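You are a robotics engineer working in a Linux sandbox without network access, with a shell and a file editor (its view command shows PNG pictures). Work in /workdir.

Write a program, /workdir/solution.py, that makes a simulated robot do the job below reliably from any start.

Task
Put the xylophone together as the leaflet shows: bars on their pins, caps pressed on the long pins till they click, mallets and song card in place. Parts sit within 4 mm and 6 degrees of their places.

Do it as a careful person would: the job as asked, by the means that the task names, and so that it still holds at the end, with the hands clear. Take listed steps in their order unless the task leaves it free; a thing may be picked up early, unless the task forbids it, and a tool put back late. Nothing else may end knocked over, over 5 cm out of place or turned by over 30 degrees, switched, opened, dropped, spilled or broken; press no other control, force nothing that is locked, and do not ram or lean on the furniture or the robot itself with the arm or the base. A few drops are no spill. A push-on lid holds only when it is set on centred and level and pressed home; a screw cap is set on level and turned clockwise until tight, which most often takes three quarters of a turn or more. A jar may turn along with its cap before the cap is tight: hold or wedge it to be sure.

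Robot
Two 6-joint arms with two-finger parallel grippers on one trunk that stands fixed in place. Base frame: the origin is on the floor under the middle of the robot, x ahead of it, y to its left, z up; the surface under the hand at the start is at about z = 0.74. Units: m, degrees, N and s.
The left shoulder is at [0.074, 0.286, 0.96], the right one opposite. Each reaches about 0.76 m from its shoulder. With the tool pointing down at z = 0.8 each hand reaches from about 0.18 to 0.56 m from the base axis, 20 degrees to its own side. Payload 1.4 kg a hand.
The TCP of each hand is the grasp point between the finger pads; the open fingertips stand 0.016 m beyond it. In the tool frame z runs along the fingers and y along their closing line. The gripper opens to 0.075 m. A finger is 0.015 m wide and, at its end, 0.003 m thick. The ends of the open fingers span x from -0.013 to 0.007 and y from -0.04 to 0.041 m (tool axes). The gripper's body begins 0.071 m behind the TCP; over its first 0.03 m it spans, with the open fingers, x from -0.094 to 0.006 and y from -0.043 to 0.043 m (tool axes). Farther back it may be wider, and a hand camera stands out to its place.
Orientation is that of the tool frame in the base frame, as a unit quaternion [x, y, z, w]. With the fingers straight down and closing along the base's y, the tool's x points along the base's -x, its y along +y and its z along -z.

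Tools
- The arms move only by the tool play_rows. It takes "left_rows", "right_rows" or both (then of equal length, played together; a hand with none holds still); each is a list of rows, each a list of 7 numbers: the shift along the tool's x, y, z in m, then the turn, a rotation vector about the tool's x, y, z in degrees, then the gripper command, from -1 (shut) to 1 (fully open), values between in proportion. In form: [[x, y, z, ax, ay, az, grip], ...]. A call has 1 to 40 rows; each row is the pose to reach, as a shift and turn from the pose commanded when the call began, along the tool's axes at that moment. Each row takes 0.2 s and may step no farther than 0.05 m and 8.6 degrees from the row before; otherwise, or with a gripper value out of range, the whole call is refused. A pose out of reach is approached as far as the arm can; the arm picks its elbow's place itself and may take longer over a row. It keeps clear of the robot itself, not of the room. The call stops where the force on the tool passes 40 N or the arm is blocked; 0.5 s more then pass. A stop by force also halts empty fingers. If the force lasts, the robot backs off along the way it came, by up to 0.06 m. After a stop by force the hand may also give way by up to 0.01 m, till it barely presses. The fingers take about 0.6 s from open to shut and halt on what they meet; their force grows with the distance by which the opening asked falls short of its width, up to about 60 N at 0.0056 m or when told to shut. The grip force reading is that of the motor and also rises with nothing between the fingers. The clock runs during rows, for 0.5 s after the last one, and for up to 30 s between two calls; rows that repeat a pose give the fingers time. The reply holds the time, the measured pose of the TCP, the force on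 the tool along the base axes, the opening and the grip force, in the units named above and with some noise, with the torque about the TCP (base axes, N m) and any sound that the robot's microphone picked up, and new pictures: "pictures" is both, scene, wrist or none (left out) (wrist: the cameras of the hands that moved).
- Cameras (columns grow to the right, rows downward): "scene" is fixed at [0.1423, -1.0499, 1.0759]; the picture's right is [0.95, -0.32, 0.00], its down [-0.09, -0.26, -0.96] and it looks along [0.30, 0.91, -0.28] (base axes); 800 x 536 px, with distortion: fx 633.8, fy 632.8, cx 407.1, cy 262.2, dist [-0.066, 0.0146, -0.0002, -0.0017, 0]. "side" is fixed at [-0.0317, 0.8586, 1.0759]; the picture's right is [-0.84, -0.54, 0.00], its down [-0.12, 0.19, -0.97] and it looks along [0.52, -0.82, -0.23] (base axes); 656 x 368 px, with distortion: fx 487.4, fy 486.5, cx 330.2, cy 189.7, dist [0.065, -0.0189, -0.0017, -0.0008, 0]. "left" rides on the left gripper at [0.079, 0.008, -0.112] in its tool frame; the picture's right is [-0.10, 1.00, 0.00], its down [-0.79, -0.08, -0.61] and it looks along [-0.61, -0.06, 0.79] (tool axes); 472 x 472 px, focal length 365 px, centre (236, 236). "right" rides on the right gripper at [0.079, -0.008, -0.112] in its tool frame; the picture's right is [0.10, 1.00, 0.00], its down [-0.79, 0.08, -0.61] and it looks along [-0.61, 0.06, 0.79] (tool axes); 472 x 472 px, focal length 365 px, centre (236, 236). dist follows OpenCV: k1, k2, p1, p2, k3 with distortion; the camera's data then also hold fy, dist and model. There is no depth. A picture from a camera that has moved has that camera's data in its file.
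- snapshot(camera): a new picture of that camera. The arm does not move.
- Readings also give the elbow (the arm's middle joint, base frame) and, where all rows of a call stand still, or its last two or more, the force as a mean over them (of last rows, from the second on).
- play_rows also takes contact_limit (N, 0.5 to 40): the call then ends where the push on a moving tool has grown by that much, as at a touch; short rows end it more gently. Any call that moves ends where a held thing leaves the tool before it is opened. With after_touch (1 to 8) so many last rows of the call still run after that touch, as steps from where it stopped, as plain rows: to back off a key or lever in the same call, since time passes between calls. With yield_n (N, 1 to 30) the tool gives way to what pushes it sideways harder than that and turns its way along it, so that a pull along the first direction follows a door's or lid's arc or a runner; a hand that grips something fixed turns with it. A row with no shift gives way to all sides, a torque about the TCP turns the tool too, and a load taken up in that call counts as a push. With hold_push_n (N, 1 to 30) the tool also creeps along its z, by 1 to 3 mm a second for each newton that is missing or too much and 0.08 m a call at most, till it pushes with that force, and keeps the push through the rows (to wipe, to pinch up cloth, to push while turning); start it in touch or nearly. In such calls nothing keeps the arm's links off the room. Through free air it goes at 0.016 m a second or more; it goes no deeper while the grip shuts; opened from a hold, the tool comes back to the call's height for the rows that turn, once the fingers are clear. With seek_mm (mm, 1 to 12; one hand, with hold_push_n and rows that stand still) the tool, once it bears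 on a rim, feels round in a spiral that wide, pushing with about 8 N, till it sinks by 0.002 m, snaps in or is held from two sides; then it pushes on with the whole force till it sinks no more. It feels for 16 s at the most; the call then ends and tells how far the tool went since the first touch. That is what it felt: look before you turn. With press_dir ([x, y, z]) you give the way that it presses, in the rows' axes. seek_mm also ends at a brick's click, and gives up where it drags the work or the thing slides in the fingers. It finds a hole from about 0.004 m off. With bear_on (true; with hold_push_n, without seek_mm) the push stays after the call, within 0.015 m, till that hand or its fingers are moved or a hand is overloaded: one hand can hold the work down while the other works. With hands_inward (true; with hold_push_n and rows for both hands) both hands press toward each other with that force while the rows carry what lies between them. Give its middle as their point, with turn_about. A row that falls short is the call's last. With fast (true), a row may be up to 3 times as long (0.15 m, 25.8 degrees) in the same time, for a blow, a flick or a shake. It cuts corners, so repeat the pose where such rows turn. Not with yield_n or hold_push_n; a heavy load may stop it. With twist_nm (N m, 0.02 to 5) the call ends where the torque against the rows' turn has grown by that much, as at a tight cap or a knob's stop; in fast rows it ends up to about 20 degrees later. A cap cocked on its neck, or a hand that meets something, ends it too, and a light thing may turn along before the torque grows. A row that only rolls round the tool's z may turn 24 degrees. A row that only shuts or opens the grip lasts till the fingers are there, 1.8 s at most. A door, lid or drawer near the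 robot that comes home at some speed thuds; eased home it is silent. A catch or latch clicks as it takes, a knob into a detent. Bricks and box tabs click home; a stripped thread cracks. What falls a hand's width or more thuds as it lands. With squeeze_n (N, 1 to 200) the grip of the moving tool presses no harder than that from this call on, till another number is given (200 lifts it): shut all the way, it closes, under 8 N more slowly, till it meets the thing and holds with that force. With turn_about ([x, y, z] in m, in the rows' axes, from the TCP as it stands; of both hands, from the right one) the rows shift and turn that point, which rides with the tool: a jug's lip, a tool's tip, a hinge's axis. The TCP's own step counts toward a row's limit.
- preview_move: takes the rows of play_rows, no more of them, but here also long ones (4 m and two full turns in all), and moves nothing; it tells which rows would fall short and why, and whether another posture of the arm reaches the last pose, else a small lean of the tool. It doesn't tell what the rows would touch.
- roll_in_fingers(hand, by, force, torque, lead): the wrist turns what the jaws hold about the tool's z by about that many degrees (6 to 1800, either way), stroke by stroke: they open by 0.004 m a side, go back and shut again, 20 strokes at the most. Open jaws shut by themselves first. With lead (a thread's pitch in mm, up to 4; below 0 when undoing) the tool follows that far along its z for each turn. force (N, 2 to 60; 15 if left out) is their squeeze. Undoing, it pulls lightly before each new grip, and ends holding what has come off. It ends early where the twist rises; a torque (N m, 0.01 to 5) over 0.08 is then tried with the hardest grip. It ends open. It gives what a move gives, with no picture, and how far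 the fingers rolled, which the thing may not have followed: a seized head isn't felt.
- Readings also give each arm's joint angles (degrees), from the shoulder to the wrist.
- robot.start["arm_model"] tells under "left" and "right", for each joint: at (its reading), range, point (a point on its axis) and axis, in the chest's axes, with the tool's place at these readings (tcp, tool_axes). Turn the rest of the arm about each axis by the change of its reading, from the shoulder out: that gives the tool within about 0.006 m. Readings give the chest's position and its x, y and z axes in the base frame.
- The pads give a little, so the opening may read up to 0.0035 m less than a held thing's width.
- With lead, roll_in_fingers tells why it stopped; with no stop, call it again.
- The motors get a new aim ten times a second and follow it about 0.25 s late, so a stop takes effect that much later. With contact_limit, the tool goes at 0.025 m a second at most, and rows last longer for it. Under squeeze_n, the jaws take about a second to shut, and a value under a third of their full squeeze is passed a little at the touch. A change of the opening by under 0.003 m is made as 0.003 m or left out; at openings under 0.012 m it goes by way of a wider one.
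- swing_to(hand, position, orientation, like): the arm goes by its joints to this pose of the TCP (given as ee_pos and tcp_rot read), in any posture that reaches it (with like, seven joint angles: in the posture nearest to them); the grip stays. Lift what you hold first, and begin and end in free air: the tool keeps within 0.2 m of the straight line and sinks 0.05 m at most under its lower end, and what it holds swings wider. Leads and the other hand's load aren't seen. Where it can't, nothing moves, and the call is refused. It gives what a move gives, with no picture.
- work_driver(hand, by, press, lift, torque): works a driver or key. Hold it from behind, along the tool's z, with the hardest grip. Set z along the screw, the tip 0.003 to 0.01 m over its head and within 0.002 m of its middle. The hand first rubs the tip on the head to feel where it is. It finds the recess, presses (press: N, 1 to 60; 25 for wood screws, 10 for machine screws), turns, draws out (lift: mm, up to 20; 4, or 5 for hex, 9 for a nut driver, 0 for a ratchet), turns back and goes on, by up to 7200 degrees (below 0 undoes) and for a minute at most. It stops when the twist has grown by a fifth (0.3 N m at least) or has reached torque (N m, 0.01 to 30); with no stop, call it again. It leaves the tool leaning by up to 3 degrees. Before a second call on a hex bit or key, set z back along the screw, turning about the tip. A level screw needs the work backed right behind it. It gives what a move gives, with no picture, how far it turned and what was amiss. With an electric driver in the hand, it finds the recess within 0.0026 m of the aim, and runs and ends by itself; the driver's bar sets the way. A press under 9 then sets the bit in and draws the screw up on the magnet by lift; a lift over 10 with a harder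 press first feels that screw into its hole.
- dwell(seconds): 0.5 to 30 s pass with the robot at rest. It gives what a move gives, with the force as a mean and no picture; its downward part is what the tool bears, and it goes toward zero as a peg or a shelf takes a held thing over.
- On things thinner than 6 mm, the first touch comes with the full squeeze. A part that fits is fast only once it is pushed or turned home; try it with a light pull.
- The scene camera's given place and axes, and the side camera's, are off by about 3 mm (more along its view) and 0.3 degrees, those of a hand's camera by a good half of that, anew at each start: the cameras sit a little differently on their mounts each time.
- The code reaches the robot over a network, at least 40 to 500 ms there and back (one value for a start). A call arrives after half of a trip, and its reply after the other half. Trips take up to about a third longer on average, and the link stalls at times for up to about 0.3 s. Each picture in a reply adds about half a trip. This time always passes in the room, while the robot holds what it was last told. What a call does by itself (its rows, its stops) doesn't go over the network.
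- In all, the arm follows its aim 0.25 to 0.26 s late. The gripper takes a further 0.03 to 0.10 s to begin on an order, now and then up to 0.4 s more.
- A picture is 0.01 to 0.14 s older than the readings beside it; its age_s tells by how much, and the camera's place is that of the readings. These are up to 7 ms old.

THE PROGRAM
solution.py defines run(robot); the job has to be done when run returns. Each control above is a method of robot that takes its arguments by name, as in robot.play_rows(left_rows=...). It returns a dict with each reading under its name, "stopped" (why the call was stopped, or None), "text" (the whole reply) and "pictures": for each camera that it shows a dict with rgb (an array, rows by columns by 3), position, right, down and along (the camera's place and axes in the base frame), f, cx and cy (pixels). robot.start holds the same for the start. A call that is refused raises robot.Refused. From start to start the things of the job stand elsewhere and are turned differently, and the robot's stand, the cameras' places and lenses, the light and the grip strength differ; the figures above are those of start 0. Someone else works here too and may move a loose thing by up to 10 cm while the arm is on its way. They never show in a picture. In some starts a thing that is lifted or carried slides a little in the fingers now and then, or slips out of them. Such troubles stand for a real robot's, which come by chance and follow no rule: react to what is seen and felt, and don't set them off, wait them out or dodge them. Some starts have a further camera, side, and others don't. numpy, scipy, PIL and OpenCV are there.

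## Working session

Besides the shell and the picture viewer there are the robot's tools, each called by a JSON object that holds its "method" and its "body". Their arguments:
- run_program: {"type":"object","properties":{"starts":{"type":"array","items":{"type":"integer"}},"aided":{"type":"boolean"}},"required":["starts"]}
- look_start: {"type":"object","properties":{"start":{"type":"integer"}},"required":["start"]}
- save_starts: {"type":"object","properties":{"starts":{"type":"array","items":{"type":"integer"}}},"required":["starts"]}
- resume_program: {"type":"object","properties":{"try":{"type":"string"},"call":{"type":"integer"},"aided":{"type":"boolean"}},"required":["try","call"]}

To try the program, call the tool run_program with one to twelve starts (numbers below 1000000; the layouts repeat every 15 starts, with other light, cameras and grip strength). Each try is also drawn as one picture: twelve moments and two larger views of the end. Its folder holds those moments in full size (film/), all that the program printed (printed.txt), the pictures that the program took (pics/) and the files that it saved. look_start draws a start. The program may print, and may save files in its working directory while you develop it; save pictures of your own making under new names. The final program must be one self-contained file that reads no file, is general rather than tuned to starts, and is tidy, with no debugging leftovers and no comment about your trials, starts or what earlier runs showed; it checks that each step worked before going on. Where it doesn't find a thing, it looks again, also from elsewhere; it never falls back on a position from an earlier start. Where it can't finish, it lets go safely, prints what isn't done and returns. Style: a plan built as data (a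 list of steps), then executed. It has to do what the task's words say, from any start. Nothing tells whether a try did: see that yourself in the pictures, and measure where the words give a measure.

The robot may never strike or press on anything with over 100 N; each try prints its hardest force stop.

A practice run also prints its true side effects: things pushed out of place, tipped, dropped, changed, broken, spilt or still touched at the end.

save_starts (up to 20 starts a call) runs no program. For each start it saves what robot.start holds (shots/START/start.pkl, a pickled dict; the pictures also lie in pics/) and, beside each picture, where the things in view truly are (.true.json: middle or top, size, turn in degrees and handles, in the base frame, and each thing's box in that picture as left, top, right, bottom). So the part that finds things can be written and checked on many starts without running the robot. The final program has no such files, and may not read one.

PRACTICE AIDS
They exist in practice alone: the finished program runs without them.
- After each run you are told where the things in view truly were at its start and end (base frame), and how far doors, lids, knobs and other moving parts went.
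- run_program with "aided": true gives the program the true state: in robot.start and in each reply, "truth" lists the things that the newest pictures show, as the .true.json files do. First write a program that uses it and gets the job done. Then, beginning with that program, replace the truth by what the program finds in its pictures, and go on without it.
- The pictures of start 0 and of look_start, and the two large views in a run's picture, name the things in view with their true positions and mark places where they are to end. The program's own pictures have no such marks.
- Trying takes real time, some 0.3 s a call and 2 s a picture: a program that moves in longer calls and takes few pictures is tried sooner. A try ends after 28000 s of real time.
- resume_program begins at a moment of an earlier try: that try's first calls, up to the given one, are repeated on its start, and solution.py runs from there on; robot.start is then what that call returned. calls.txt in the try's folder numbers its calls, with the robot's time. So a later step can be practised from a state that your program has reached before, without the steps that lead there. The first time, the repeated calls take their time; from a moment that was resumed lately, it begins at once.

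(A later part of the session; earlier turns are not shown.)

```bash
cd /workdir/dev; cat d_scene.py e_arm.py
```

```text
# ----------------------------------------------------------------------------- finding the things

ON_TABLE = np.array([0.01, 0.01, 0.0003, 0.002, 0.002, 0.1])
RESTING = {"mallet": np.array([0.01, 0.01, 0.008, 0.001, 0.12, 0.1]),
           "cap": np.array([0.005, 0.005, 0.0005, 0.002, 0.002, 0.001]),
           "card": np.array([0.002, 0.0006, 0.0005, 0.035, 0.002, 0.01])}


def refine(thing, T, looks, others=(), reaches=(12, 6, 3)):
    """The pose near T that suits all pictures best, and the fits that agree with it."""
    spread, start, fits = RESTING.get(thing.kind, ON_TABLE), T, []
    looks = [look for look in looks if norm(look.camera[:3, 3] - T[:3, 3]) < 0.58]
    loose = np.hypot(spread, [0.001] * 3 + [0.003] * 3)
    for first in range(2):
        fits = [fit_thing(look, thing, T, loose, reaches[first:], others) for look in looks]
        fits = [fit for fit in fits if fit and fit.share > 0.4 and fit.seen >= 10]
        for scale in (1000.0, 100.0, 20.0):
            H = np.diag(spread ** -2)
            gradient = H @ vector6(inv(start) @ T)
            for fit in fits:
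                miss, weight = vector6(inv(fit.T) @ T), fit_weight(fit)
                fit.miss = miss @ weight @ miss
                weight = weight / (1 + fit.miss / scale)
                H, gradient = H + weight, gradient + weight @ miss
            T = T @ step6(-np.linalg.solve(H, gradient))
    return T, [fit for fit in fits if fit.miss < 60]


class Scene:
    """All that stands on the table."""

    def __init__(self):
        self.frame, self.card = make_frame(), make_card()
        self.stand, self.rack, self.leaflet = make_stand(), make_rack(), make_leaflet()
        self.bars = [make_bar(i) for i in range(8)]
        self.caps = [make_cap(i) for i in range(8)]
        self.mallets = [make_mallet(i) for i in range(2)]
        self.things = [self.frame, *self.bars, *self.mallets, self.stand, self.card, self.rack, self.leaflet, *self.caps]

    def known(self, *left_out):
        return [thing for thing in self.things if thing.T is not None and thing not in left_out]

    def taken(self, things, grow=0.0):
        return np.any([np.zeros(GRID_SHAPE, bool)] + [footprint(t, grow) for t in things if t.T is not None], 0)

    def in_front(self, thing):
        """The things that may hide this one."""
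        if thing.kind == "frame":
            return [t for t in self.known(thing) if t.seat is not None or t.kind == "mallet"]
        return [t for t in self.known(thing) if t.kind == "card" or (t.kind == "mallet" and thing.kind == "bar")]

    def guesses(self, thing, looks, tops):
        """Likely poses of a thing with their scores, from its pattern as seen from above. tops caches the views."""
        def seen(height, *materials):
            if height not in tops:
                tops[height] = TopView(looks, height)
            return tops[height].of(*materials)

        solid = [t for t in self.known(thing) if t.kind in ("frame", "fixture")]
        allowed = ~self.taken(solid)
        if thing is self.frame:
            rails = [(seen(FELT_TOP, "felt"), box, 0.02, 0.25) for box in thing.boxes[1:3]]
            return search_shape([(seen(0.011, "warm", "felt"), thing.boxes[0], 0.015, 0.5)] + rails, range(0, 360, 4))
        if thing.kind == "bar":
            layer = seen(0.008, COLOURS[thing.index])
            layer[~allowed | self.taken(self.mallets)] = 0
            return search_shape([(layer, thing.boxes[0], 0.012, 1.0)], range(0, 180, 6), allowed, 2)
        if thing.kind == "mallet":
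            ball, handle = seen(0.014, "red"), seen(0.014, "wood")
            others = self.taken([m for m in self.mallets if m is not thing], 0.003)
            handle[~allowed | others], ball[~allowed | others] = -0.5, -1
            found = search_shape([(ball, Box((0, 0, 0), [0.008] * 3), 0.014, 0.5), (handle, thing.boxes[1], 0.012, 0.5)],
                                 range(0, 360, 4), allowed, 2)
            return [(score, shifted(T, UP * 0.013)) for score, T in found]
        if thing.kind == "cap":
            if "caps" not in tops:
                tops["caps"] = cv2.GaussianBlur(cap_evidence(looks), (0, 0), 0.8)
            layer = tops["caps"] * ~self.taken(solid + [c for c in self.caps if c is not thing], 0.005)
            layer *= (norm(CELLS - (0.1, 0.1)) < 0.85) & (CELLS[..., 0] > 0.19)
            cell = np.unravel_index(layer.argmax(), GRID_SHAPE)
            return [(3 * layer[cell], flat(*CELLS[cell]))]
        if thing is self.card:
            return [(1.0, shifted(self.stand.T, UP * 0.006))] if self.stand.T is not None else []
        if thing is self.leaflet:
            layer = seen(0.0, "white")
            foot = [(layer, Box((0.01, 0, 0), (0.01, 0.21, 1)), 0, 1.0), (layer, Box((-0.012, 0, 0), (0.01, 0.21, 1)), 0, -0.7)]
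            ends = [(layer, Box((0.006, y, 0), (0.006, 0.012, 1)), 0, -0.15) for y in (-0.23, 0.23)]
            return search_shape(foot + ends, range(-12, 13, 2), (CELLS[..., 0] > 0.55) & (CELLS[..., 0] < 0.84))
        layer = seen(0.008, "warm")
        layer[self.taken(self.known(thing), 0.004)] = -0.5
        allowed &= norm(CELLS - (0.3, 0.1)) < 0.7
        return search_shape([(layer, thing.boxes[0], 0.015, 1.0)], range(0, 180, 4), allowed, 2)

    def locate(self, thing, looks, tops=None):
        """Looks for a thing anywhere in these pictures. Sets its pose and tells whether it was found."""
        best = None
        for score, T in self.guesses(thing, looks, {} if tops is None else tops):
            if score < 0.25:
                continue
            if not thing.outlines:
                best = (score, T)
                break
            T, fits = refine(thing, T, looks, self.in_front(thing))
            support = score * sum(fit.seen * fit.share for fit in fits)
            if fits and (best is None or support > best[0]):
                best = (support, T)
        thing.score = best and (round(float(score), 2), round(best[0]))
        thing.T = best and best[1]
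        return best is not None

    def calibrate_roughly(self, arms, looks):
        """A first calibration, on the bars that single pictures show whole."""
        fits = []
        for bar in self.bars[1:]:
            own = [fit for look in looks for fit in first_bar_fits(look, [bar])]
            if own:
                places = np.array([fit.T[:2, 3] for fit in own])
                middle = own[np.argmin(norm(places[:, None] - places).sum(1))].T
                bar.T = flat(*middle[:2, 3], yaw_of(middle))
                for fit in own:
                    if abs(wrap(yaw_of(fit.T) - yaw_of(middle))) > 90:
                        half_turn = pose(rz(180))
                        fit.in_camera = fit.in_camera @ half_turn
                        fit.information = adjoint(half_turn) @ fit.information @ adjoint(half_turn)
                fits += [fit for fit in own if norm(fit.T[:2, 3] - middle[:2, 3]) < 0.1]
        self.adjust(arms, looks, fits)

    def calibrate_finely(self, arms, looks):
        """Calibrates on all that the pictures show of the frame and the bars."""
        for reaches, size in (((14, 7, 4), 0.01), ((5, 3), 0.004)):
            fits = [fit_thing(look, thing, thing.T, [size] * 3 + [3 * size] * 3, reaches, self.in_front(thing))
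                    for look in looks for thing in [self.frame] + self.bars
                    if thing.T is not None and norm(thing.T[:3, 3] - look.camera[:3, 3]) < 0.55]
            self.adjust(arms, looks, [fit for fit in fits if fit and fit.share > 0.5 and fit.seen > 20])

    def adjust(self, arms, looks, fits):
        self.fits = fits
        calibrate(arms, fits)
        for look in looks:
            look.camera = look.arm.camera(look.q, look.slack)

    def sketch(self, arms, looks):
        """Calibrates the arms roughly and finds about where the frame and the bars are."""
        for arm in arms:
            balance_colours(arm, looks)
        self.calibrate_roughly(arms, looks)
        tops = {}
        for thing in [self.frame] + self.bars:
            score, T = self.guesses(thing, looks, tops)[0]
            thing.T = T if score > 0.25 else None

    def complete(self, arms, looks):
        """Calibrates the arms finely and finds all things."""
        self.calibrate_finely(arms, looks)
        tops = {}
        for thing in [self.leaflet, *self.mallets, *self.bars, self.rack, self.stand, self.card, *self.caps]:
            self.locate(thing, looks, tops)

# ----------------------------------------------------------------------------- moving an arm

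FRICTION = np.array([0.38, 0.34, 0.7, 0.8, 0.7, 0.7])
DROOP = np.array([0.0, 0.15, 0.15, 0.0, 0.0, 0.0])
RUN_UP = np.array([0.7, 0.8, 1.0, 1.3, 1.0, 1.0])
SHOULDER = np.eye(6)[1]
FINE_JOINTS = [0, 1, 3, 5]


class Setback(Exception):
    """A step did not go as planned."""


class Arm(ArmModel):
    """One arm. q is what its joints read, aim is what they were last told; it has the thing held at the pose hold."""

    def __init__(self, robot, hand):
        super().__init__(hand)
        self.robot, self.grip, self.held, self.hold = robot, 1.0, None, None
        self.q = self.aim = np.delete(robot.start[hand + "_joint angles"], 2)
        self.in_step = False
        self.read(robot.start)

    def read(self, reply):
        q = np.delete(reply[self.hand + "_joint angles"], 2)
        J = np.radians(jacobian(self.hand, q)[:3])
        q = q + J.T @ np.linalg.solve(J @ J.T + 6e-6 * np.eye(3), reply[self.hand + "_ee_pos"] - forward(self.hand, q)[:3, 3])
        self.slack, self.q = np.clip(self.slack + (q - self.q) / 0.5, -1, 1), q
        self.reply, self.opening = reply, reply[self.hand + "_opening"]

    @property
    def T(self):
        return self.tool(self.q, self.slack)

    def look(self):
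        return Look(self, self.robot.snapshot(camera=self.hand)["pictures"][self.hand], self.opening)

    def swing(self, q):
        """Goes to these joint angles whatever the aim was, which also makes the aim known."""
        T = forward(self.hand, q)
        self.read(self.robot.swing_to(hand=self.hand, position=T[:3, 3].tolist(), like=np.insert(q, 2, 0).tolist(),
                                      orientation=Rot.from_matrix(T[:3, :3]).as_quat().tolist()))
        self.aim, self.in_step = q, not self.reply["stopped"]

    def rows_between(self, a, b):
        move = jacobian(self.hand, (a + b) / 2) @ np.radians(b - a)
        return max(norm(move[:3]) / 0.036, np.degrees(norm(move[3:])) / 7, np.abs(b - a).max() / 7)

    def play(self, path, **options):
        """Takes the aim through these joint angles, in a row each or more. Gives what the robot said of it."""
        aims, said = [self.aim], ""
        for q in path:
            aims += list(np.linspace(aims[-1], q, int(self.rows_between(aims[-1], q)) + 2)[1:])
        for first in range(1, len(aims), 22):
            origin, part = inv(forward(self.hand, self.aim)), aims[first:first + 22]
            moves = [vector6(origin @ forward(self.hand, q)) for q in part]
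            rows = [[*move[:3].tolist(), *np.degrees(move[3:]).tolist(), self.grip] for move in moves]
            self.read(self.robot.play_rows(**{self.hand + "_rows": rows}, **options))
            self.aim, said = part[-1], said + self.reply["text"]
            if self.reply["stopped"]:
                self.aim, self.in_step = self.q, False
                raise Setback(f"the {self.hand} arm was stopped: {self.reply['stopped']}")
        return said

    def aim_for(self, q, way=0.0, force=(0, 0, 0), torque=(0, 0, 0)):
        """The aim at which the joints, coming this way, rest at q while the tool pushes with this force."""
        friction = FRICTION + 0.1 * SHOULDER * np.abs(gravity_torque(self.hand, q))
        load = jacobian(self.hand, q).T @ np.r_[force, torque]
        return q + friction * np.clip(way, -1, 1) - DROOP + np.degrees(load / STIFFNESS)

    def follow(self, corners):
        """Goes through these joint angles at an even pace, easing in and out."""
        corners = np.array([self.q, *corners])
        marks = np.r_[0, np.cumsum([self.rows_between(a, b) + 1e-6 for a, b in zip(corners, corners[1:])])]
        pace = np.r_[0.5, np.ones(int(marks[-1] / 0.85)), 0.5, 0.2]
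        points = np.array([np.interp(np.r_[0, np.cumsum(pace)] / pace.sum() * marks[-1], marks, c) for c in corners.T]).T
        ways = np.diff(points, axis=0) / pace[:, None] / 0.3
        self.play([self.aim_for(q, way) for q, way in zip(points[1:], ways)])

    def glide(self, T, force=(0, 0, 0), torque=(0, 0, 0), step=0.008, rest=1):
        """Moves the tool straight to the pose T."""
        start, goal = self.T, self.angles(T, self.slack)
        if not margin(goal) > 0:
            raise Setback(f"the {self.hand} arm cannot reach there")
        move = vector6(inv(start) @ T)
        shares = np.linspace(0, 1, int(max(norm(move[:3]) / step, norm(move[3:]) / 0.05)) + 2)
        points = [self.angles(start @ step6(move * s), self.slack) for s in shares]
        aims = [self.aim_for(q, (goal - self.q) / 0.4, force, torque) for q in points if margin(q) > 0]
        return self.play(aims + aims[-1:] * rest)

    def rise(self, height):
        self.glide(self.raised(self.T, height), step=0.012, rest=0)

    def raised(self, T, height, pull=0.0):
        """The pose T lifted, and drawn toward the shoulder as far as it takes to be in reach."""
        inward = unit((PAN_AXIS[self.hand] - T[:3, 3]) * (1, 1, 0))
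        for extra in np.arange(0, 0.2, 0.005):
            lifted = shifted(T, UP * height + inward * (pull + extra))
            if self.angles(lifted)[2] > min(40, self.angles(T)[2]):
                break
        return lifted

    def set_grip(self, opening, **options):
        """Opens or shuts the fingers while the joints stay at ease."""
        self.grip = float(np.clip(opening / 0.0375 - 1, -1, 1))
        self.play([self.aim_for(self.q)] * 4, **options)

    def landing(self, T, point):
        """What the fine joints lack for the tool to head as in T, with this point of it where T has it.

        Also gives by how much the point would miss, sideways, and the heading, if only the shoulder went on.
        """
        now = self.T
        J = np.radians(jacobian(self.hand, self.q + self.bend(self.q, self.slack)))
        J = np.r_[J[:3] + np.cross(J[3:].T, now[:3, :3] @ point).T, J[5:]][:, FINE_JOINTS]
        miss = np.r_[apply(T, point) - apply(now, point), rotvec(T[:3, :3] @ now[:3, :3].T)[2]]
        lack = np.zeros(6)
        lack[FINE_JOINTS] = np.linalg.solve(J, miss)
        miss = miss - J[:, 1] * miss[2] / J[2, 1]
        return lack, norm(miss[:2]), abs(np.degrees(miss[3])), np.abs(lack[FINE_JOINTS]) * norm(J[:2].T)

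    def poise(self, T, point, tolerance, turn_tolerance=2.0, gap=0.7):
        """Trims the joints till lowering the shoulder, by about gap degrees, will land the tool's point as in T.

        The joints stick and slip, so each trim takes a run-up, and is tried till it comes out close enough.
        """
        bias = np.zeros(6)
        for attempt in range(14):
            lack, miss, turn, shares = self.landing(T, point)
            if miss < tolerance * (1 + 0.05 * attempt) and turn < turn_tolerance and lack[1] > 0.25:
                break
            lack[1] -= gap
            moving = np.zeros(6, bool)
            moving[FINE_JOINTS] = (shares[0] > 0.6 * tolerance, abs(lack[1]) > gap - 0.25,
                                   shares[2] > 0.6 * tolerance, turn > 0.7 * turn_tolerance)
            moving[3] |= not moving.any()
            goal = self.q + lack * moving
            back = np.minimum(goal - RUN_UP * moving, self.q)
            end = self.aim_for(goal + bias * moving, 1.0 * moving)
            self.play([self.aim_for(back, -1.0 * (back < self.q))] * 2 + [self.aim_for(back, 1.0 * moving), end, end])
            bias += 0.4 * np.clip(goal - self.q, -0.6, 0.6) * moving
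        note('poise', attempt, round(miss * 1e3, 2), round(turn, 2), lack.round(2))
        return self.landing(T, point)[1] < 2 * tolerance

    def lower(self, degrees, force=0.0):
        """Turns the shoulder alone, which takes the tool down; what it meets there gets about this force."""
        load = np.degrees(-force * jacobian(self.hand, self.q)[2, 1] / STIFFNESS[1])
        first, last = (self.aim_for(self.q + SHOULDER * d, SHOULDER) for d in (0, degrees + load))
        self.play([*np.linspace(first, last, int((degrees + load) / 0.4) + 2), last])
```

```bash
cd /workdir/dev; cat f_plan.py g_skills.py y_note.py z_log.py exp6.py
```

```text
# ----------------------------------------------------------------------------- planning grasps and paths

WIDTH = {"bar": BAR_WIDTH, "cap": 2 * CAP_RADIUS, "mallet": 2 * HANDLE_RADIUS, "card": 2 * CARD_HALF[1]}
TURNS = {kind: np.array([pose(rz(a)) for a in range(0, 360, step)])
         for kind, step in (("bar", 180), ("cap", 15), ("mallet", 360), ("card", 180))}
SIDE_GAPS = (0.012, 0.008, 0.0045)
PARK = {hand: pose(tool_rot(30 * s, 0), (0.27, 0.45 * s, 0.98)) for hand, s in SIDE.items()}
TRUNK = Thing("trunk", "fixture", [Box((0, 0, 0.826), (0.166, 0.434, 0.031)), Box((0, 0, 1.2), (0.07, 0.07, 0.4))]
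              + [Box(p - 0.03 * UP, (0.06, 0.06, 0.09)) for p in PAN_AXIS.values()])
TRUNK.T = np.eye(4)


def hand_spheres(opening):
    """Spheres, as centre and radius in the tool frame, that stand for the fingers, the gripper and the wrist."""
    rows = [(0.088, 0, -0.122, 0.021), (0.055, 0, -0.115, 0.018), (0.025, 0, -0.11, 0.018)]
    rows += [(-0.044, 0, z, 0.045) for z in (-0.12, -0.16, -0.2, -0.24)]
    rows += [(x, y, -0.08, 0.018) for x in np.linspace(-0.078, -0.01, 4) for y in (-0.03, 0, 0.03)]
    for z in (0.016, 0.011, 0.005, -0.002, -0.01, -0.02, -0.03, -0.041, -0.052):
        back = np.interp(z, (-0.052, -0.03, 0.016), (-0.094, -0.05, -0.006))
        thick = np.interp(z, (-0.06, -0.008, 0.016), (0.029, 0.008, 0.003))
        rows += [(x, s * (opening / 2 + y), z, 0) for x in np.linspace(back, 0.006, 3 + (z < 0) + (z < -0.025))
                 for y in (0, thick) for s in (-1, 1)]
    return np.array(rows, float)


def thing_spheres(thing, T=np.eye(4)):
    """Points all over a thing, as spheres without radius."""
    points = [apply(box.T, np.stack(np.meshgrid(*[np.linspace(-h, h, int(h / 0.005) + 2) for h in box.half]), -1).reshape(-1, 3))
              for box in thing.boxes]
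    return np.pad(apply(T, np.concatenate(points)), ((0, 0), (0, 1)))


def gaps(spheres, poses, things, limit=0.025):
    """The distance, up to the limit, from the spheres in each pose to each thing and, last, to the table."""
    P = np.einsum("nij,mj->nmi", poses[:, :3, :3], spheres[:, :3]) + poses[:, None, :3, 3]
    result = np.full((len(poses), len(things) + 1), limit)
    result[:, -1] = np.minimum((P[..., 2] - spheres[:, 3]).min(1) - TABLE, limit)
    low, high = (P - spheres[:, 3:]).min(1), (P + spheres[:, 3:]).max(1)
    for k, thing in enumerate(things):
        corners = apply(thing.T, np.concatenate([box.corners for box in thing.boxes]))
        least, most = corners.min(0) - limit, corners.max(0) + limit
        rows = np.flatnonzero(((high > least) & (low < most)).all(1))
        n, m = np.nonzero(((P[rows] + spheres[:, 3:] > least) & (P[rows] - spheres[:, 3:] < most)).all(-1))
        if len(n):
            local = apply(inv(thing.T), P[rows[n], m])
            np.minimum.at(result[:, k], rows[n], np.min([box.distance(local) for box in thing.boxes], 0) - spheres[m, 3])
    return result


def fingertip_pose(point, heading, tilt):
    """The tool pose whose lowest fingertip edge is as high as the point, with the middle of the pads over it."""
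    R = tool_rot(heading, tilt)
    middle = R @ (0.006 * tilt / 45, 0, 0.016)
    lowest = min((R @ (x, 0, 0.016))[2] for x in (-0.006, 0.006))
    return pose(R, np.array(point) - (middle[0], middle[1], lowest))


class Grasps:
    """The ways to hold a thing: tool poses in its axes, how awkward each is, and which suit fine work."""

    def __init__(self, thing):
        reach = thing.boxes[0].half[0]
        spots = {"bar": [(x * reach, 0.0015, 2 * x * x) for x in (0, -0.3, 0.3, -0.6, 0.6, -0.88, 0.88)],
                 "cap": [(0, 0.0025, 0)],
                 "mallet": [(x, -0.0045, 200 * (x + 0.06) ** 2) for x in (-0.025, -0.045, -0.06, -0.08, -0.1, -0.13)],
                 "card": [(x, 0.048, 400 * x * x) for x in (0, -0.02, 0.02, -0.038, 0.038)]}[thing.kind]
        rows = [(fingertip_pose((x, 0, z), heading, tilt), cost + ((tilt - 8) / 25) ** 2, tilt)
                for x, z, cost in spots for heading in ((0, 180) if thing.kind == "mallet" else (0,))
                for tilt in (-20, -10, 0, 10, 20, 30, 38, 46)]
        self.poses, self.cost, tilt = map(np.array, zip(*rows))
        self.fine = (tilt <= 30) & (self.cost < 2)


class Move:
    """One carry: the arm takes the thing, turned by turn, with the tool at grasp, and brings it to the goal."""

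    def __init__(self, arm, thing, grasp, turn, goal, openings, cost):
        self.arm, self.thing, self.grasp, self.turn, self.goal = arm, thing, grasp, turn, goal
        self.openings, self.cost = openings, cost


class Planner:
    def __init__(self, scene, arms):
        self.scene, self.arms = scene, arms
        self.grasps = {thing: Grasps(thing) for thing in scene.things if thing.kind in WIDTH}
        self.reserved = np.zeros(GRID_SHAPE, bool)

    def obstacles(self, *left_out):
        return self.scene.known(*left_out) + [TRUNK]

    def strain(self, arm, poses):
        """How awkward these tool poses are for an arm; infinite where it cannot take them."""
        q = inverse(arm.hand, inv(arm.foot()) @ poses) - arm.bend(np.array([0, 50, 65, 45, 90, 0.0]), 0.0)
        room, elbow = margin(q), np.nan_to_num(q[..., 2])
        cost = ramp(room, 20, 5) + 3 * ramp(elbow, 65, 30) ** 2 + ((np.nan_to_num(q[..., 4]) - 90) / 60) ** 2
        return np.where((room > 5) & (elbow > 30) & (poses[..., 1, 3] * SIDE[arm.hand] > -0.25), cost, np.inf)

    def reach(self, arm, thing, T):
        """The strain of each grasp on a thing at T, or at a stack of poses, for each of its like turns."""
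        return self.strain(arm, (T[..., None, :, :] @ TURNS[thing.kind])[..., None, :, :] @ self.grasps[thing].poses)

    def room(self, thing, poses, others):
        """For tool poses at a thing: the best opening, and the gaps that it leaves to each obstacle."""
        corridor = np.concatenate([poses + pose(np.zeros((3, 3)), UP * h) * np.r_[1, 1, 1, 0][:, None] for h in (0, 0.012, 0.03)])
        found = []
        for side in SIDE_GAPS:
            near = gaps(hand_spheres(WIDTH[thing.kind] + 2 * side), corridor, others, side).reshape(3, len(poses), -1).min(0)
            near[:, -1] = np.where(near[:, -1] > -0.001, side, near[:, -1])
            found.append(near)
        best = np.argmax(np.min(found, -1) - 1e-6 * np.arange(3)[:, None], 0)
        return WIDTH[thing.kind] + 2 * np.array(SIDE_GAPS)[best], np.array(found)[best, np.arange(len(poses))]

    def options(self, arm, thing, T, others):
        """For each grasp on a thing at T: its cost with the best turn, that turn, and the opening."""
        cost = self.reach(arm, thing, T)
        openings, ok = np.zeros(cost.shape), np.isfinite(cost)
        if ok.any():
            poses = (T @ TURNS[thing.kind])[:, None] @ self.grasps[thing].poses
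            openings[ok], near = self.room(thing, poses[ok], others)
            cost[ok] += np.where(near.min(1) > 0.002, 3 * ramp(near.min(1), 0.009, 0.002) ** 2, np.inf)
        best = cost.argmin(0)
        return cost.min(0), TURNS[thing.kind][best], openings[best, np.arange(len(best))]

    def carry(self, thing, start, goal, fine, arms=None):
        """The best single carry from start to goal, or None."""
        grasps, others, moves = self.grasps[thing], self.obstacles(thing), []
        for arm in arms or self.arms:
            (take, turn, opening), (put, end, release) = (self.options(arm, thing, T, others) for T in (start, goal))
            cost = np.where(grasps.fine | (not fine), take + put + grasps.cost, np.inf)
            k = cost.argmin()
            if np.isfinite(cost[k]):
                moves.append(Move(arm, thing, grasps.poses[k], turn[k], goal @ end[k], (opening[k], release[k]), cost[k]))
        return min(moves, key=lambda move: move.cost, default=None)

    def free_spots(self, thing):
        """Poses in which the thing could lie on the table, and the free room round each."""
        taken = self.scene.taken(self.obstacles(thing)) | self.reserved
        room = cv2.distanceTransform(np.uint8(~taken), cv2.DIST_L2, 5) * CELL
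        lying = pose(ry(-2), (0.066, 0, BALL_RADIUS)) if thing.kind == "mallet" else np.eye(4)
        yaws = {"bar": range(0, 180, 30), "mallet": range(0, 360, 30)}.get(thing.kind, (0,))
        spots = np.array([flat(x, y, yaw) @ lying for x in np.arange(0.24, 0.6, 0.025)
                          for y in np.arange(-0.4, 0.58, 0.025) for yaw in yaws])
        points = np.einsum("nij,mj->nmi", spots[:, :2, :3], thing_spheres(thing)[:, :3]) + spots[:, None, :2, 3]
        cells = np.clip(np.round((points - GRID_ORIGIN) / CELL).astype(int), 0, np.array(GRID_SHAPE[::-1]) - 1)
        room = room[cells[..., 1], cells[..., 0]].min(1)
        ok = (room > 0.012) & (points[..., 1].min(1) > -0.43) & (points[..., 0].min(1) > 0.19)
        return spots[ok], room[ok]

    def relay(self, thing, goal):
        """A carry to a free spot from which one more carry takes the thing to its goal, or None."""
        grasps, (spots, room) = self.grasps[thing], self.free_spots(thing)
        others = self.obstacles(thing)
        first, second = [], []
        for arm in self.arms:
            there = self.reach(arm, thing, spots).min(1) + grasps.cost
            first.append((there + self.options(arm, thing, thing.T, others)[0]).min(1))
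            second.append((there + np.where(grasps.fine, self.reach(arm, thing, goal).min(0), np.inf)).min(1))
        cost = (np.min(first, 0) + np.minimum(np.min(second, 0), 20) + 3 * ramp(room, 0.045, 0.012) ** 2
                + 2 * norm(spots[:, :2, 3] - thing.T[:2, 3]))
        for k in np.argsort(cost)[:12]:
            move = np.isfinite(cost[k]) and self.carry(thing, thing.T, spots[k], False)
            if move:
                return move
        return None

    def route(self, arm, goal):
        """The corners, in joint angles, of the lowest path to the goal that keeps well clear of all things."""
        spheres = hand_spheres(max(arm.opening, 0.0375 * (arm.grip + 1)))
        if arm.held:
            spheres = np.r_[spheres, thing_spheres(arm.held, arm.hold)]
        ends, others, routes = (arm.T, arm.tool(goal)), self.obstacles(arm.held), []
        for level, pull in ((0, 0), (0.82, 0), (0.84, 0), (0.86, 0), (0.89, 0), (0.86, 0.07), (0.89, 0.07), (0.93, 0),
                            (0.93, 0.07), (0.93, 0.15), (0.98, 0.15), (0.95, -0.07)):
            tops = [arm.raised(T, max(level - T[2, 3], 0), 0.0) for T in ends]
            corners = [arm.q] + [arm.angles(T) for T in (tops[0], *(arm.raised(T, 0, pull) for T in tops), tops[1])] + [goal]
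            if not margin(np.array(corners[1:-1])).min() > 0:
                continue
            poses = np.array([arm.tool(q) for a, b in zip(corners, corners[1:])
                              for q in np.linspace(a, b, int(2.5 * arm.rows_between(a, b)) + 2)[1:]])
            from_ends = np.min([norm((poses - T)[:, :2, 3]) + 0.1 * norm((poses - T)[:, :3, 0]) for T in ends], 0)
            spare = (gaps(spheres, poses, others).min(1) - np.minimum(0.016, from_ends)).min()
            routes.append((min(spare, 0), -len(routes), corners[1:]))
            if spare >= 0:
                break
        if not routes or max(routes)[0] < -0.012:
            raise Setback(f"the {arm.hand} arm finds no free path")
        return max(routes)[2]

    def seat_of(self, thing, place=None):
        """Where a thing belongs, in the frame's axes. place is the number of a cap's pin or a mallet's cradles."""
        place = thing.index if place is None else place
        if thing.kind == "bar":
            return flat(pin_place(place, True)[0], BARS_V, 90, FELT_TOP)
        if thing.kind == "cap":
            return flat(*pin_place(place, True)[:2], 0, CAP_SEAT)
        if thing.kind == "mallet":
            return flat(0, CRADLES_V, 180 * place, CRADLE_FLOOR + HANDLE_RADIUS) @ pose(p=(0.155, 0, 0))
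        return pose(p=SLOT)

# ----------------------------------------------------------------------------- the work

# Places of the left hand, as x, y, z, heading and tilt, from which its camera covers its half of the table.
SURVEY = [(0.21, 0.53, 0.97, -5, -5), (0.26, 0.42, 0.95, -5, 20), (0.32, 0.48, 0.96, -70, -5), (0.38, 0.6, 0.98, -70, -20),
          (0.49, 0.52, 0.93, -10, 20), (0.52, 0.47, 0.95, 30, 20), (0.54, 0.41, 0.94, 5, 20), (0.54, 0.29, 0.94, -20, 20),
          (0.52, 0.18, 0.92, -20, 20), (0.46, 0.16, 0.95, -90, 15), (0.26, 0.25, 0.98, -45, 5), (0.37, 0.1, 1.01, 85, -20),
          (0.21, 0.03, 0.93, 20, 20)]
ENTRY = {"bar": 0.022, "cap": 0.011, "mallet": 0.008, "card": 0.014}
SQUEEZE = {"bar": 200, "cap": 35, "mallet": 200, "card": 30}


class Worker:
    def __init__(self, robot):
        self.arms = [Arm(robot, hand) for hand in SIDE]
        self.scene = Scene()
        self.planner = Planner(self.scene, self.arms)
        self.busy = None

    def use(self, arm):
        """Gets the other arm out of the way."""
        other, self.busy = self.busy, arm
        if other not in (None, arm):
            other.follow(self.planner.route(other, other.angles(PARK[other.hand])))

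    def travel(self, arm, T):
        self.use(arm)
        if not arm.in_step:
            arm.swing(arm.q)
        arm.follow(self.planner.route(arm, arm.angles(T)))

    def sweep(self):
        """Pictures of the whole table."""
        looks = []
        for arm in self.arms:
            s, arm.grip = SIDE[arm.hand], -0.8
            for x, y, z, heading, tilt in SURVEY:
                arm.follow([inverse(arm.hand, pose(tool_rot(s * heading, tilt), (x, s * y, z)))])
                looks.append(arm.look())
            arm.follow([arm.angles(PARK[arm.hand])])
        return looks

    def views_of(self, arm, point, distances, count):
        """Tool poses, as unlike as can be, from which the arm's camera sees a point."""
        sight = apply(MOUNT[arm.hand], np.outer(distances, unit(np.array([0, -0.3, 1]))))
        poses = np.array([pose(R, point - R @ s) for s in sight for heading in range(-130, 131, 26)
                          for R in (tool_rot(heading, tilt, lean) for tilt in (-15, 5, 25) for lean in (-20, 0, 20))])
        poses = poses[(self.planner.strain(arm, poses) < 1.6) & (poses[:, 2, 3] > 0.86) & (poses[:, 0, 3] < 0.6)]
        poses = poses[gaps(hand_spheres(0.075), poses, self.planner.obstacles(), 0.04).min(1) > 0.035] if len(poses) else poses
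        if not len(poses):
            return []
        q = inverse(arm.hand, poses) * (2, 2, 2, 2, 2, 1)
        chosen = [np.argmin(norm(q - arm.q * (2, 2, 2, 2, 2, 1)))]
        while len(chosen) < min(count, len(q)):
            chosen.append(np.argmax(norm(q[:, None] - q[chosen]).min(1)))
        return list(poses[sorted(chosen, key=lambda k: q[k, 5])])

    def survey(self):
        for arm in self.arms[::-1]:
            arm.swing(arm.angles(PARK[arm.hand]))
        looks = self.sweep()
        self.scene.sketch(self.arms, looks)
        for arm in self.arms:
            for T in self.views_of(arm, self.scene.frame.T[:3, 3], (0.27, 0.34, 0.42), 6):
                self.travel(arm, T)
                looks.append(arm.look())
        self.scene.complete(self.arms, looks)

    def take(self, move):
        arm, thing = move.arm, move.thing
        arm.grip = move.openings[0] / 0.0375 - 1
        self.travel(arm, arm.raised(thing.T @ move.turn @ move.grasp, 0.05))
        T, fits = refine(thing, thing.T, [arm.look()], self.scene.in_front(thing))
        note('pre', thing.name, vector6(inv(thing.T) @ T), [(f.seen, round(f.share, 2)) for f in fits])
        if not fits:
            raise Setback(f"the {thing.name} is not where it was")
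        thing.T = T @ move.turn
        goal = thing.T @ move.grasp
        arm.glide(shifted(goal, UP * 0.025))
        arm.glide(shifted(goal, UP * 0.006), step=0.005)
        arm.poise(goal, np.array([0, 0, 0.012]), 0.0015)
        arm.lower(arm.landing(goal, np.array([0, 0, 0.012]))[0][1])
        note('at', vector6(inv(goal) @ arm.T), arm.T[:3, 3] - goal[:3, 3])
        note('state', thing.name, thing.T, arm.T)
        arm.look()
        arm.set_grip(0, squeeze_n=SQUEEZE[thing.kind])
        note('opening', arm.opening, arm.reply[arm.hand + '_grip_force'], arm.T[:3, 3] - goal[:3, 3])
        look = arm.look()
        arm.held, arm.hold = thing, inv(arm.T) @ thing.T
        T, fits = refine(thing, thing.T, [look])
        note('held', vector6(inv(thing.T) @ T), [(f.seen, round(f.share, 2)) for f in fits])
        if fits:
            arm.hold = inv(arm.T) @ T
        arm.rise(0.05)

    def seat(self, move):
        arm, thing, frame = move.arm, move.thing, self.scene.frame
        seat = inv(frame.T) @ move.goal
        F = frame.T
        for height in (0.025, 0.007):
            T = shifted(F @ seat, UP * (ENTRY[thing.kind] + height)) @ inv(arm.hold)
            self.travel(arm, T) if height > 0.01 else arm.glide(T, step=0.005)
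            look = arm.look()
            thing.T = arm.T @ arm.hold
            fit = fit_thing(look, frame, F, [0.002, 0.002, 0.001, 0.003, 0.003, 0.008], (10, 5, 3),
                            look.covered(self.scene.in_front(frame) + [thing]), PINS)
            note('frame', vector6(inv(F) @ fit.T), fit.seen, round(fit.share, 2), fit.pins)
            note('state', thing.name, thing.T, arm.T, fit.T, arm.hold)
            F = fit.T
            fit = fit_thing(look, thing, thing.T, [0.002] * 3 + [0.02] * 3)
            note('inhand', fit and (vector6(inv(thing.T) @ fit.T), fit.seen, round(fit.share, 2)))
        entry = shifted(F @ seat, UP * ENTRY[thing.kind]) @ inv(arm.hold)
        point = arm.hold[:3, 3]
        arm.poise(entry, point, 0.0007, 0.5 if thing.kind != 'cap' else 3)
        arm.look()
        arm.lower(arm.landing(entry, point)[0][1] + 0.5, 1)
        note('lowered', (inv(F @ seat) @ arm.T @ arm.hold)[:3, 3], arm.reply[arm.hand + '_ft_force'])
        arm.look()
        for force in (3, 6, 12, 20, 28) if thing.kind == 'cap' else (3, 6):
            said = arm.glide(F @ seat @ inv(arm.hold), (0, 0, -force), step=0.003, rest=2)
            note('pressed', force, vector6(inv(F @ seat) @ arm.T @ arm.hold), arm.reply[arm.hand + '_ft_force'], [l for l in said.split('\n') if 'sound' in l or 'click' in l])
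        arm.set_grip(0)
        arm.look()
        arm.set_grip(move.openings[1])
        arm.held, thing.seat, thing.T = None, seat, F @ seat
        arm.rise(0.05)
        arm.look()

LOG, NOTE = [], []
def note(*a): NOTE.append((len(LOG) - 1, *a))
np.set_printoptions(precision=4, suppress=True, linewidth=170)
def save_state(w, tag=''):
    import pickle, copy
    robot = w.arms[0].robot
    for a in w.arms: a.robot = None
    note('saved', tag)
    d = {'arms': [{k: v for k, v in a.__dict__.items() if k not in ('reply', 'held')} | {'held': a.held and a.held.name} for a in w.arms],
         'things': {t.name: (t.T, t.seat) for t in w.scene.things}, 'busy': w.busy and w.busy.hand, 'extra': {k: v for k, v in w.__dict__.items() if k not in ('arms', 'scene', 'planner', 'busy')}}
    pickle.dump(d, open(f'state_{len(LOG) - 1}.pkl', 'wb'))
    for a in w.arms: a.robot = robot
def load_state(w, d):
    robot = w.arms[0].robot; by = {t.name: t for t in w.scene.things}
    for a, v in zip(w.arms, d['arms']):
        a.__dict__.update(v); a.robot = robot; a.held = by.get(v['held'])
        if d['busy'] == a.hand: w.busy = a
    for n, (T, seat) in d['things'].items(): by[n].T, by[n].seat = T, seat
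    w.__dict__.update(d['extra'])
def resume(robot, path):
    import pickle
    w = Worker(robot); load_state(w, pickle.load(open('/workdir/runs/' + path + '.pkl', 'rb'))); return w


# ---- development only
import pickle, time
class Logged:
    def __init__(s, robot):
        s.robot, s.start, s.Refused, s.log = robot, robot.start, robot.Refused, LOG
        s.keep('start', {}, robot.start)
    def keep(s, name, kw, r):
        r = dict(r); r['pictures'] = {c: {k: v for k, v in p.items() if k != 'rgb'} for c, p in (r.get('pictures') or {}).items()}
        s.log.append((name, kw, r, time.process_time()))
    def __getattr__(s, name):
        def call(**kw):
            r = getattr(s.robot, name)(**kw); s.keep(name, kw, r); return r
        return call
_run = run
def run(robot):
    R = Logged(robot)
    try: _run(R)
    finally:
        pickle.dump((R.log, NOTE), open('log.pkl', 'wb'))
        open('notes.txt', 'w').write('\n'.join(f'{n[0]} ' + ' '.join(map(str, n[1:])) for n in NOTE if n[1] != 'state'))

def run(robot):
    import os
    print(os.getcwd(), os.path.exists('/workdir/dev/u.py'))
    w = Worker(robot); sc, pl = w.scene, w.planner
    w.survey(); save_state(w, 'survey')
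    for t, place in ((sc.bars[4], 4), (sc.bars[5], 5), (sc.bars[6], 6), (None, 4), (None, 5), (sc.card, 0)):
        try:
            if t is None:
                ms = [pl.carry(c, c.T, sc.frame.T @ pl.seat_of(c, place), True, [w.arms[place % 2]]) for c in sc.caps if c.seat is None]
                m = min([m for m in ms if m], key=lambda m: m.cost)
            else: m = pl.carry(t, t.T, sc.frame.T @ pl.seat_of(t, place), True)
            w.take(m); save_state(w, 'taken'); w.seat(m); save_state(w, 'seated')
        except Setback as e: note('SETBACK', e)
    w.use(None)
```

```bash
cd /workdir/dev; cat u.py; cat ../tmp/t5.py; cat ../tmp/t1.py
```

```text
import sys; sys.path.insert(0,'/workdir/dev')
import pickle, json, glob, cv2, numpy as np
np.set_printoptions(precision=4,suppress=True,linewidth=170)
def start(s): return pickle.load(open(f'/workdir/shots/{s}/start.pkl','rb'))
def truth(s):
    T={}
    for f in glob.glob(f'/workdir/shots/{s}/pics/*.true.json'):
        for t in json.load(open(f))['things']: T[(t['name'],tuple(t['centre']))]=t
    return list(T.values())
def zoom(im,k): return cv2.resize(im,None,fx=k,fy=k,interpolation=cv2.INTER_CUBIC if k>1 else cv2.INTER_AREA)
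def sheet(ims,n,path='/workdir/tmp/a.png',rgb=True):
    H=max(i.shape[0] for i in ims);W=max(i.shape[1] for i in ims); m=(len(ims)+n-1)//n
    o=np.zeros((m*H,n*W,3),np.uint8)
    for j,i in enumerate(ims):
        if i.ndim==2: i=np.dstack([i]*3)
        o[j//n*H:j//n*H+i.shape[0], j%n*W:j%n*W+i.shape[1]]=i
    cv2.imwrite(path,o[...,::-1] if rgb else o)

import os
def load(run,rgb=True):
    d=f'/workdir/runs/{run}'; L,N=pickle.load(open(d+'/log.pkl','rb'))
    fs={c:sorted(glob.glob(f'{d}/pics/*_{c}.png'),key=lambda f:int(os.path.basename(f).split('_')[0])) for c in('left','right','scene','side')}
    for name,kw,r,t in L:
        for c,p in r['pictures'].items():
            p['file']=fs[c].pop(0) if fs[c] else None
            if rgb and p['file']: p['rgb']=cv2.imread(p['file'])[...,::-1].copy()
    return L,N
RUN=lambda s: f'{5 if s<12 else 6:03d}_start{s}'
def survey(s,run=None):
    import lib
    L,N=load(run or RUN(s)); arms={h:lib.ArmModel(h) for h in lib.SIDE}; looks=[]; prev={}
    for n,k,r,t in L:
        for h,a in arms.items():
            q=np.delete(r[h+'_joint angles'],2)
            a.slack=np.clip(a.slack+(q-prev.get(h,q))/.5,-1,1); prev[h]=q
            if n!='start' and h in r['pictures']: looks.append(lib.Look(a,r['pictures'][h],r[h+'_opening']))
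    return arms,looks
def topdraw(sc,looks,k=2,extra=()):
    import lib
    tot=np.zeros(lib.GRID_SHAPE+(3,)); W=np.full(lib.GRID_SHAPE,1e-3)
    for l in looks:
        r,rgb,w=lib.from_above(l,.008); w=w**3/1e3; tot[r]+=rgb*w[...,None]; W[r]+=w
    o=zoom(np.clip(tot/W[...,None],0,255).astype(np.uint8),k)
    for t in sc.known():
        for b in t.boxes[:1 if t.name=='leaflet' else 99]:
            p=((lib.apply(t.T,b.corners)[:,:2]-lib.GRID_ORIGIN)/lib.CELL+.5)*k-.5
            cv2.polylines(o,[cv2.convexHull(np.round(p*16).astype(np.int32))],True,(0,0,0) if t.kind!='cap' else (255,0,0),1,cv2.LINE_AA,4)
    return np.ascontiguousarray(o.transpose(1,0,2)[::-1,::-1])
def tru(s):
    import lib
    T={}; 
    for t in truth(s):
        c=t['centre']; n=t['name']
        if 'bar' in n: T[lib.COLOURS[round((.15-t['size'][1])/.007)]+' bar']=lib.flat(c[0],c[1],t['yaw']+90)
        elif 'frame' in n: T['frame']=lib.flat(c[0],c[1],t['yaw'])
        else: T.setdefault(n,[]).append(t)
    return T
def show(fits,k=1,im=None):
    import lib
    look=fits[0].look; o=zoom(np.clip(look.rgb,0,255).astype(np.uint8),k) if im is None else im
    for f in fits:
        P,tg,n,e,miss,sw=f.debug; uv=look.pixels(lib.apply(f.in_camera,P))
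        for p,t,m,ee in zip(uv,tg,miss,e):
            c=lambda p:tuple(np.round(((p+.5)*k-.5)*16).astype(int).tolist())
            cv2.circle(o,c(t),14,(0,255,0) if abs(m)<1.3 else (255,0,255),-1,cv2.LINE_AA,4)
            cv2.circle(o,c(p),8,(0,0,255),-1,cv2.LINE_AA,4)
    return o
class Dummy:
    def __init__(s,st=0): s.start=start(st)
def world(s):
    import lib
    E,P,G=pickle.load(open(f'/workdir/tmp/sc{s}.pkl','rb')); sc=lib.Scene(); rb=Dummy(s); arms=[lib.Arm(rb,h) for h in lib.SIDE]
    for a in arms: a.errors,a.balance=E[a.hand]
    for t in sc.things: t.T=P[t.name]
    return sc,arms
def pics(run):
    L,N=load(run); return {i:(c,p) for i,(n,k,r,t) in enumerate(L) for c,p in r['pictures'].items() if n!='start'},L,N
def crop(im,c,h,k,label=None):
    im=cv2.copyMakeBorder(im,300,300,300,300,0); x,y=int(round(c[0]))+300,int(round(c[1]))+300
    o=zoom(im[y-h:y+h,x-h:x+h],k).copy()
    if label is not None: cv2.putText(o,str(label),(4,16),0,.55,(255,255,0),1,cv2.LINE_AA)
    return o
def restore(run,call=None):
    import lib
    fs=sorted(glob.glob(f'/workdir/runs/{run}/state_*.pkl'),key=lambda f:int(f.split('_')[-1][:-4]))
    f=[f for f in fs if call is None or int(f.split('_')[-1][:-4])<=call][-1]
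    w=lib.Worker(Dummy(0)); lib.load_state(w,pickle.load(open(f,'rb'))); return w
def looks_of(run,w):
    import lib
    L,N=load(run); out={}
    for i,(n,k,r,t) in enumerate(L):
        for a in w.arms:
            if a.hand+'_ee_pos' in r: a.read(r)
            if n!='start' and a.hand in r['pictures']: out[i]=lib.Look(a,r['pictures'][a.hand],a.opening)
    return out,L,N
def line(o,look,Z,pts,k,col=(0,255,255),closed=False,off=(0,0)):
    import lib
    uv=(look.pixels(lib.apply(Z,pts))-off+.5)*k-.5
    cv2.polylines(o,[np.round(uv*16).astype(np.int32)],closed,col,1,cv2.LINE_AA,4)
import sys,time; sys.path.insert(0,'/workdir/dev')
from u import *; from lib import *
for s in map(int,sys.argv[1:]):
    sc,arms=world(s); pl=Planner(sc,arms)
    for t in sc.bars+sc.caps+sc.mallets+[sc.card]:
        t0=time.time(); goal=sc.frame.T@pl.seat_of(t); m=pl.carry(t,t.T,goal,True); kind='direct'
        if m is None and t.kind!='card': m=pl.relay(t,goal); kind='relay'
        print(s,t.name,t.T[:2,3].round(2),m and (kind,m.arm.hand,round(m.cost,1),np.round(m.openings,3),m.grasp[:3,3].round(3),round(np.degrees(np.arcsin(m.grasp[0,2]))),m.goal[:2,3].round(2)),round(time.time()-t0,1))
import sys,time; sys.path.insert(0,'/workdir/dev')
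from u import *; from lib import *
for s in map(int,sys.argv[1:]):
    t0=time.time(); arms,looks=survey(s); A=list(arms.values()); TT=tru(s); sc=Scene(); sc.sketch(A,looks); sc.complete(A,looks)
    ok=[b for b in sc.bars+[sc.frame] if b.T is not None]
    P=np.array([b.T[:2,3] for b in ok]); Q=np.array([TT[b.name][:2,3] for b in ok]); c=lambda X:(X-X.mean(0))@[1,1j]
    G=flat(*Q.mean(0),np.degrees(np.angle((c(Q)*c(P).conj()).sum())),0)@flat(*-P.mean(0),0,0)
    e=np.array([np.r_[(G@b.T-TT[b.name])[:2,3]*1000,wrap(yaw_of(G@b.T)-yaw_of(TT[b.name]),180)] for b in ok])
    def near(name,things,off):
        X=[apply(G@t.T,off) for t in things if t.T is not None]
        return [round(min([norm(x-t['centre']) for x in X]+[9])*1e3,1) for t in TT[name]]
    print(s,round(time.time()-t0),'gauge',(G[:2,3]*1e3).round(),round(yaw_of(G),1),'bars',abs(e).max(0).round(1),'caps',np.array(near('pin cap',sc.caps,(0,0,.007))),'mal',np.array(near('xylophone mallet',sc.mallets,(-.0665,0,0))),'card',near('song card',[sc.card],(0,0,.035))[0],'missing',[t.name for t in sc.things if t.T is None])
    print('    ',' '.join(f'{t.name[:3]}:{t.score[0]}/{t.score[1]}' for t in sc.things if getattr(t,'score',None) and t.kind!='bar'))
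    cv2.imwrite(f'/workdir/tmp/top{s}.png',topdraw(sc,looks)[...,::-1])
    pickle.dump(({h:(a.errors,a.balance) for h,a in arms.items()},{t.name:t.T for t in sc.things},G),open(f'/workdir/tmp/sc{s}.pkl','wb'))
```

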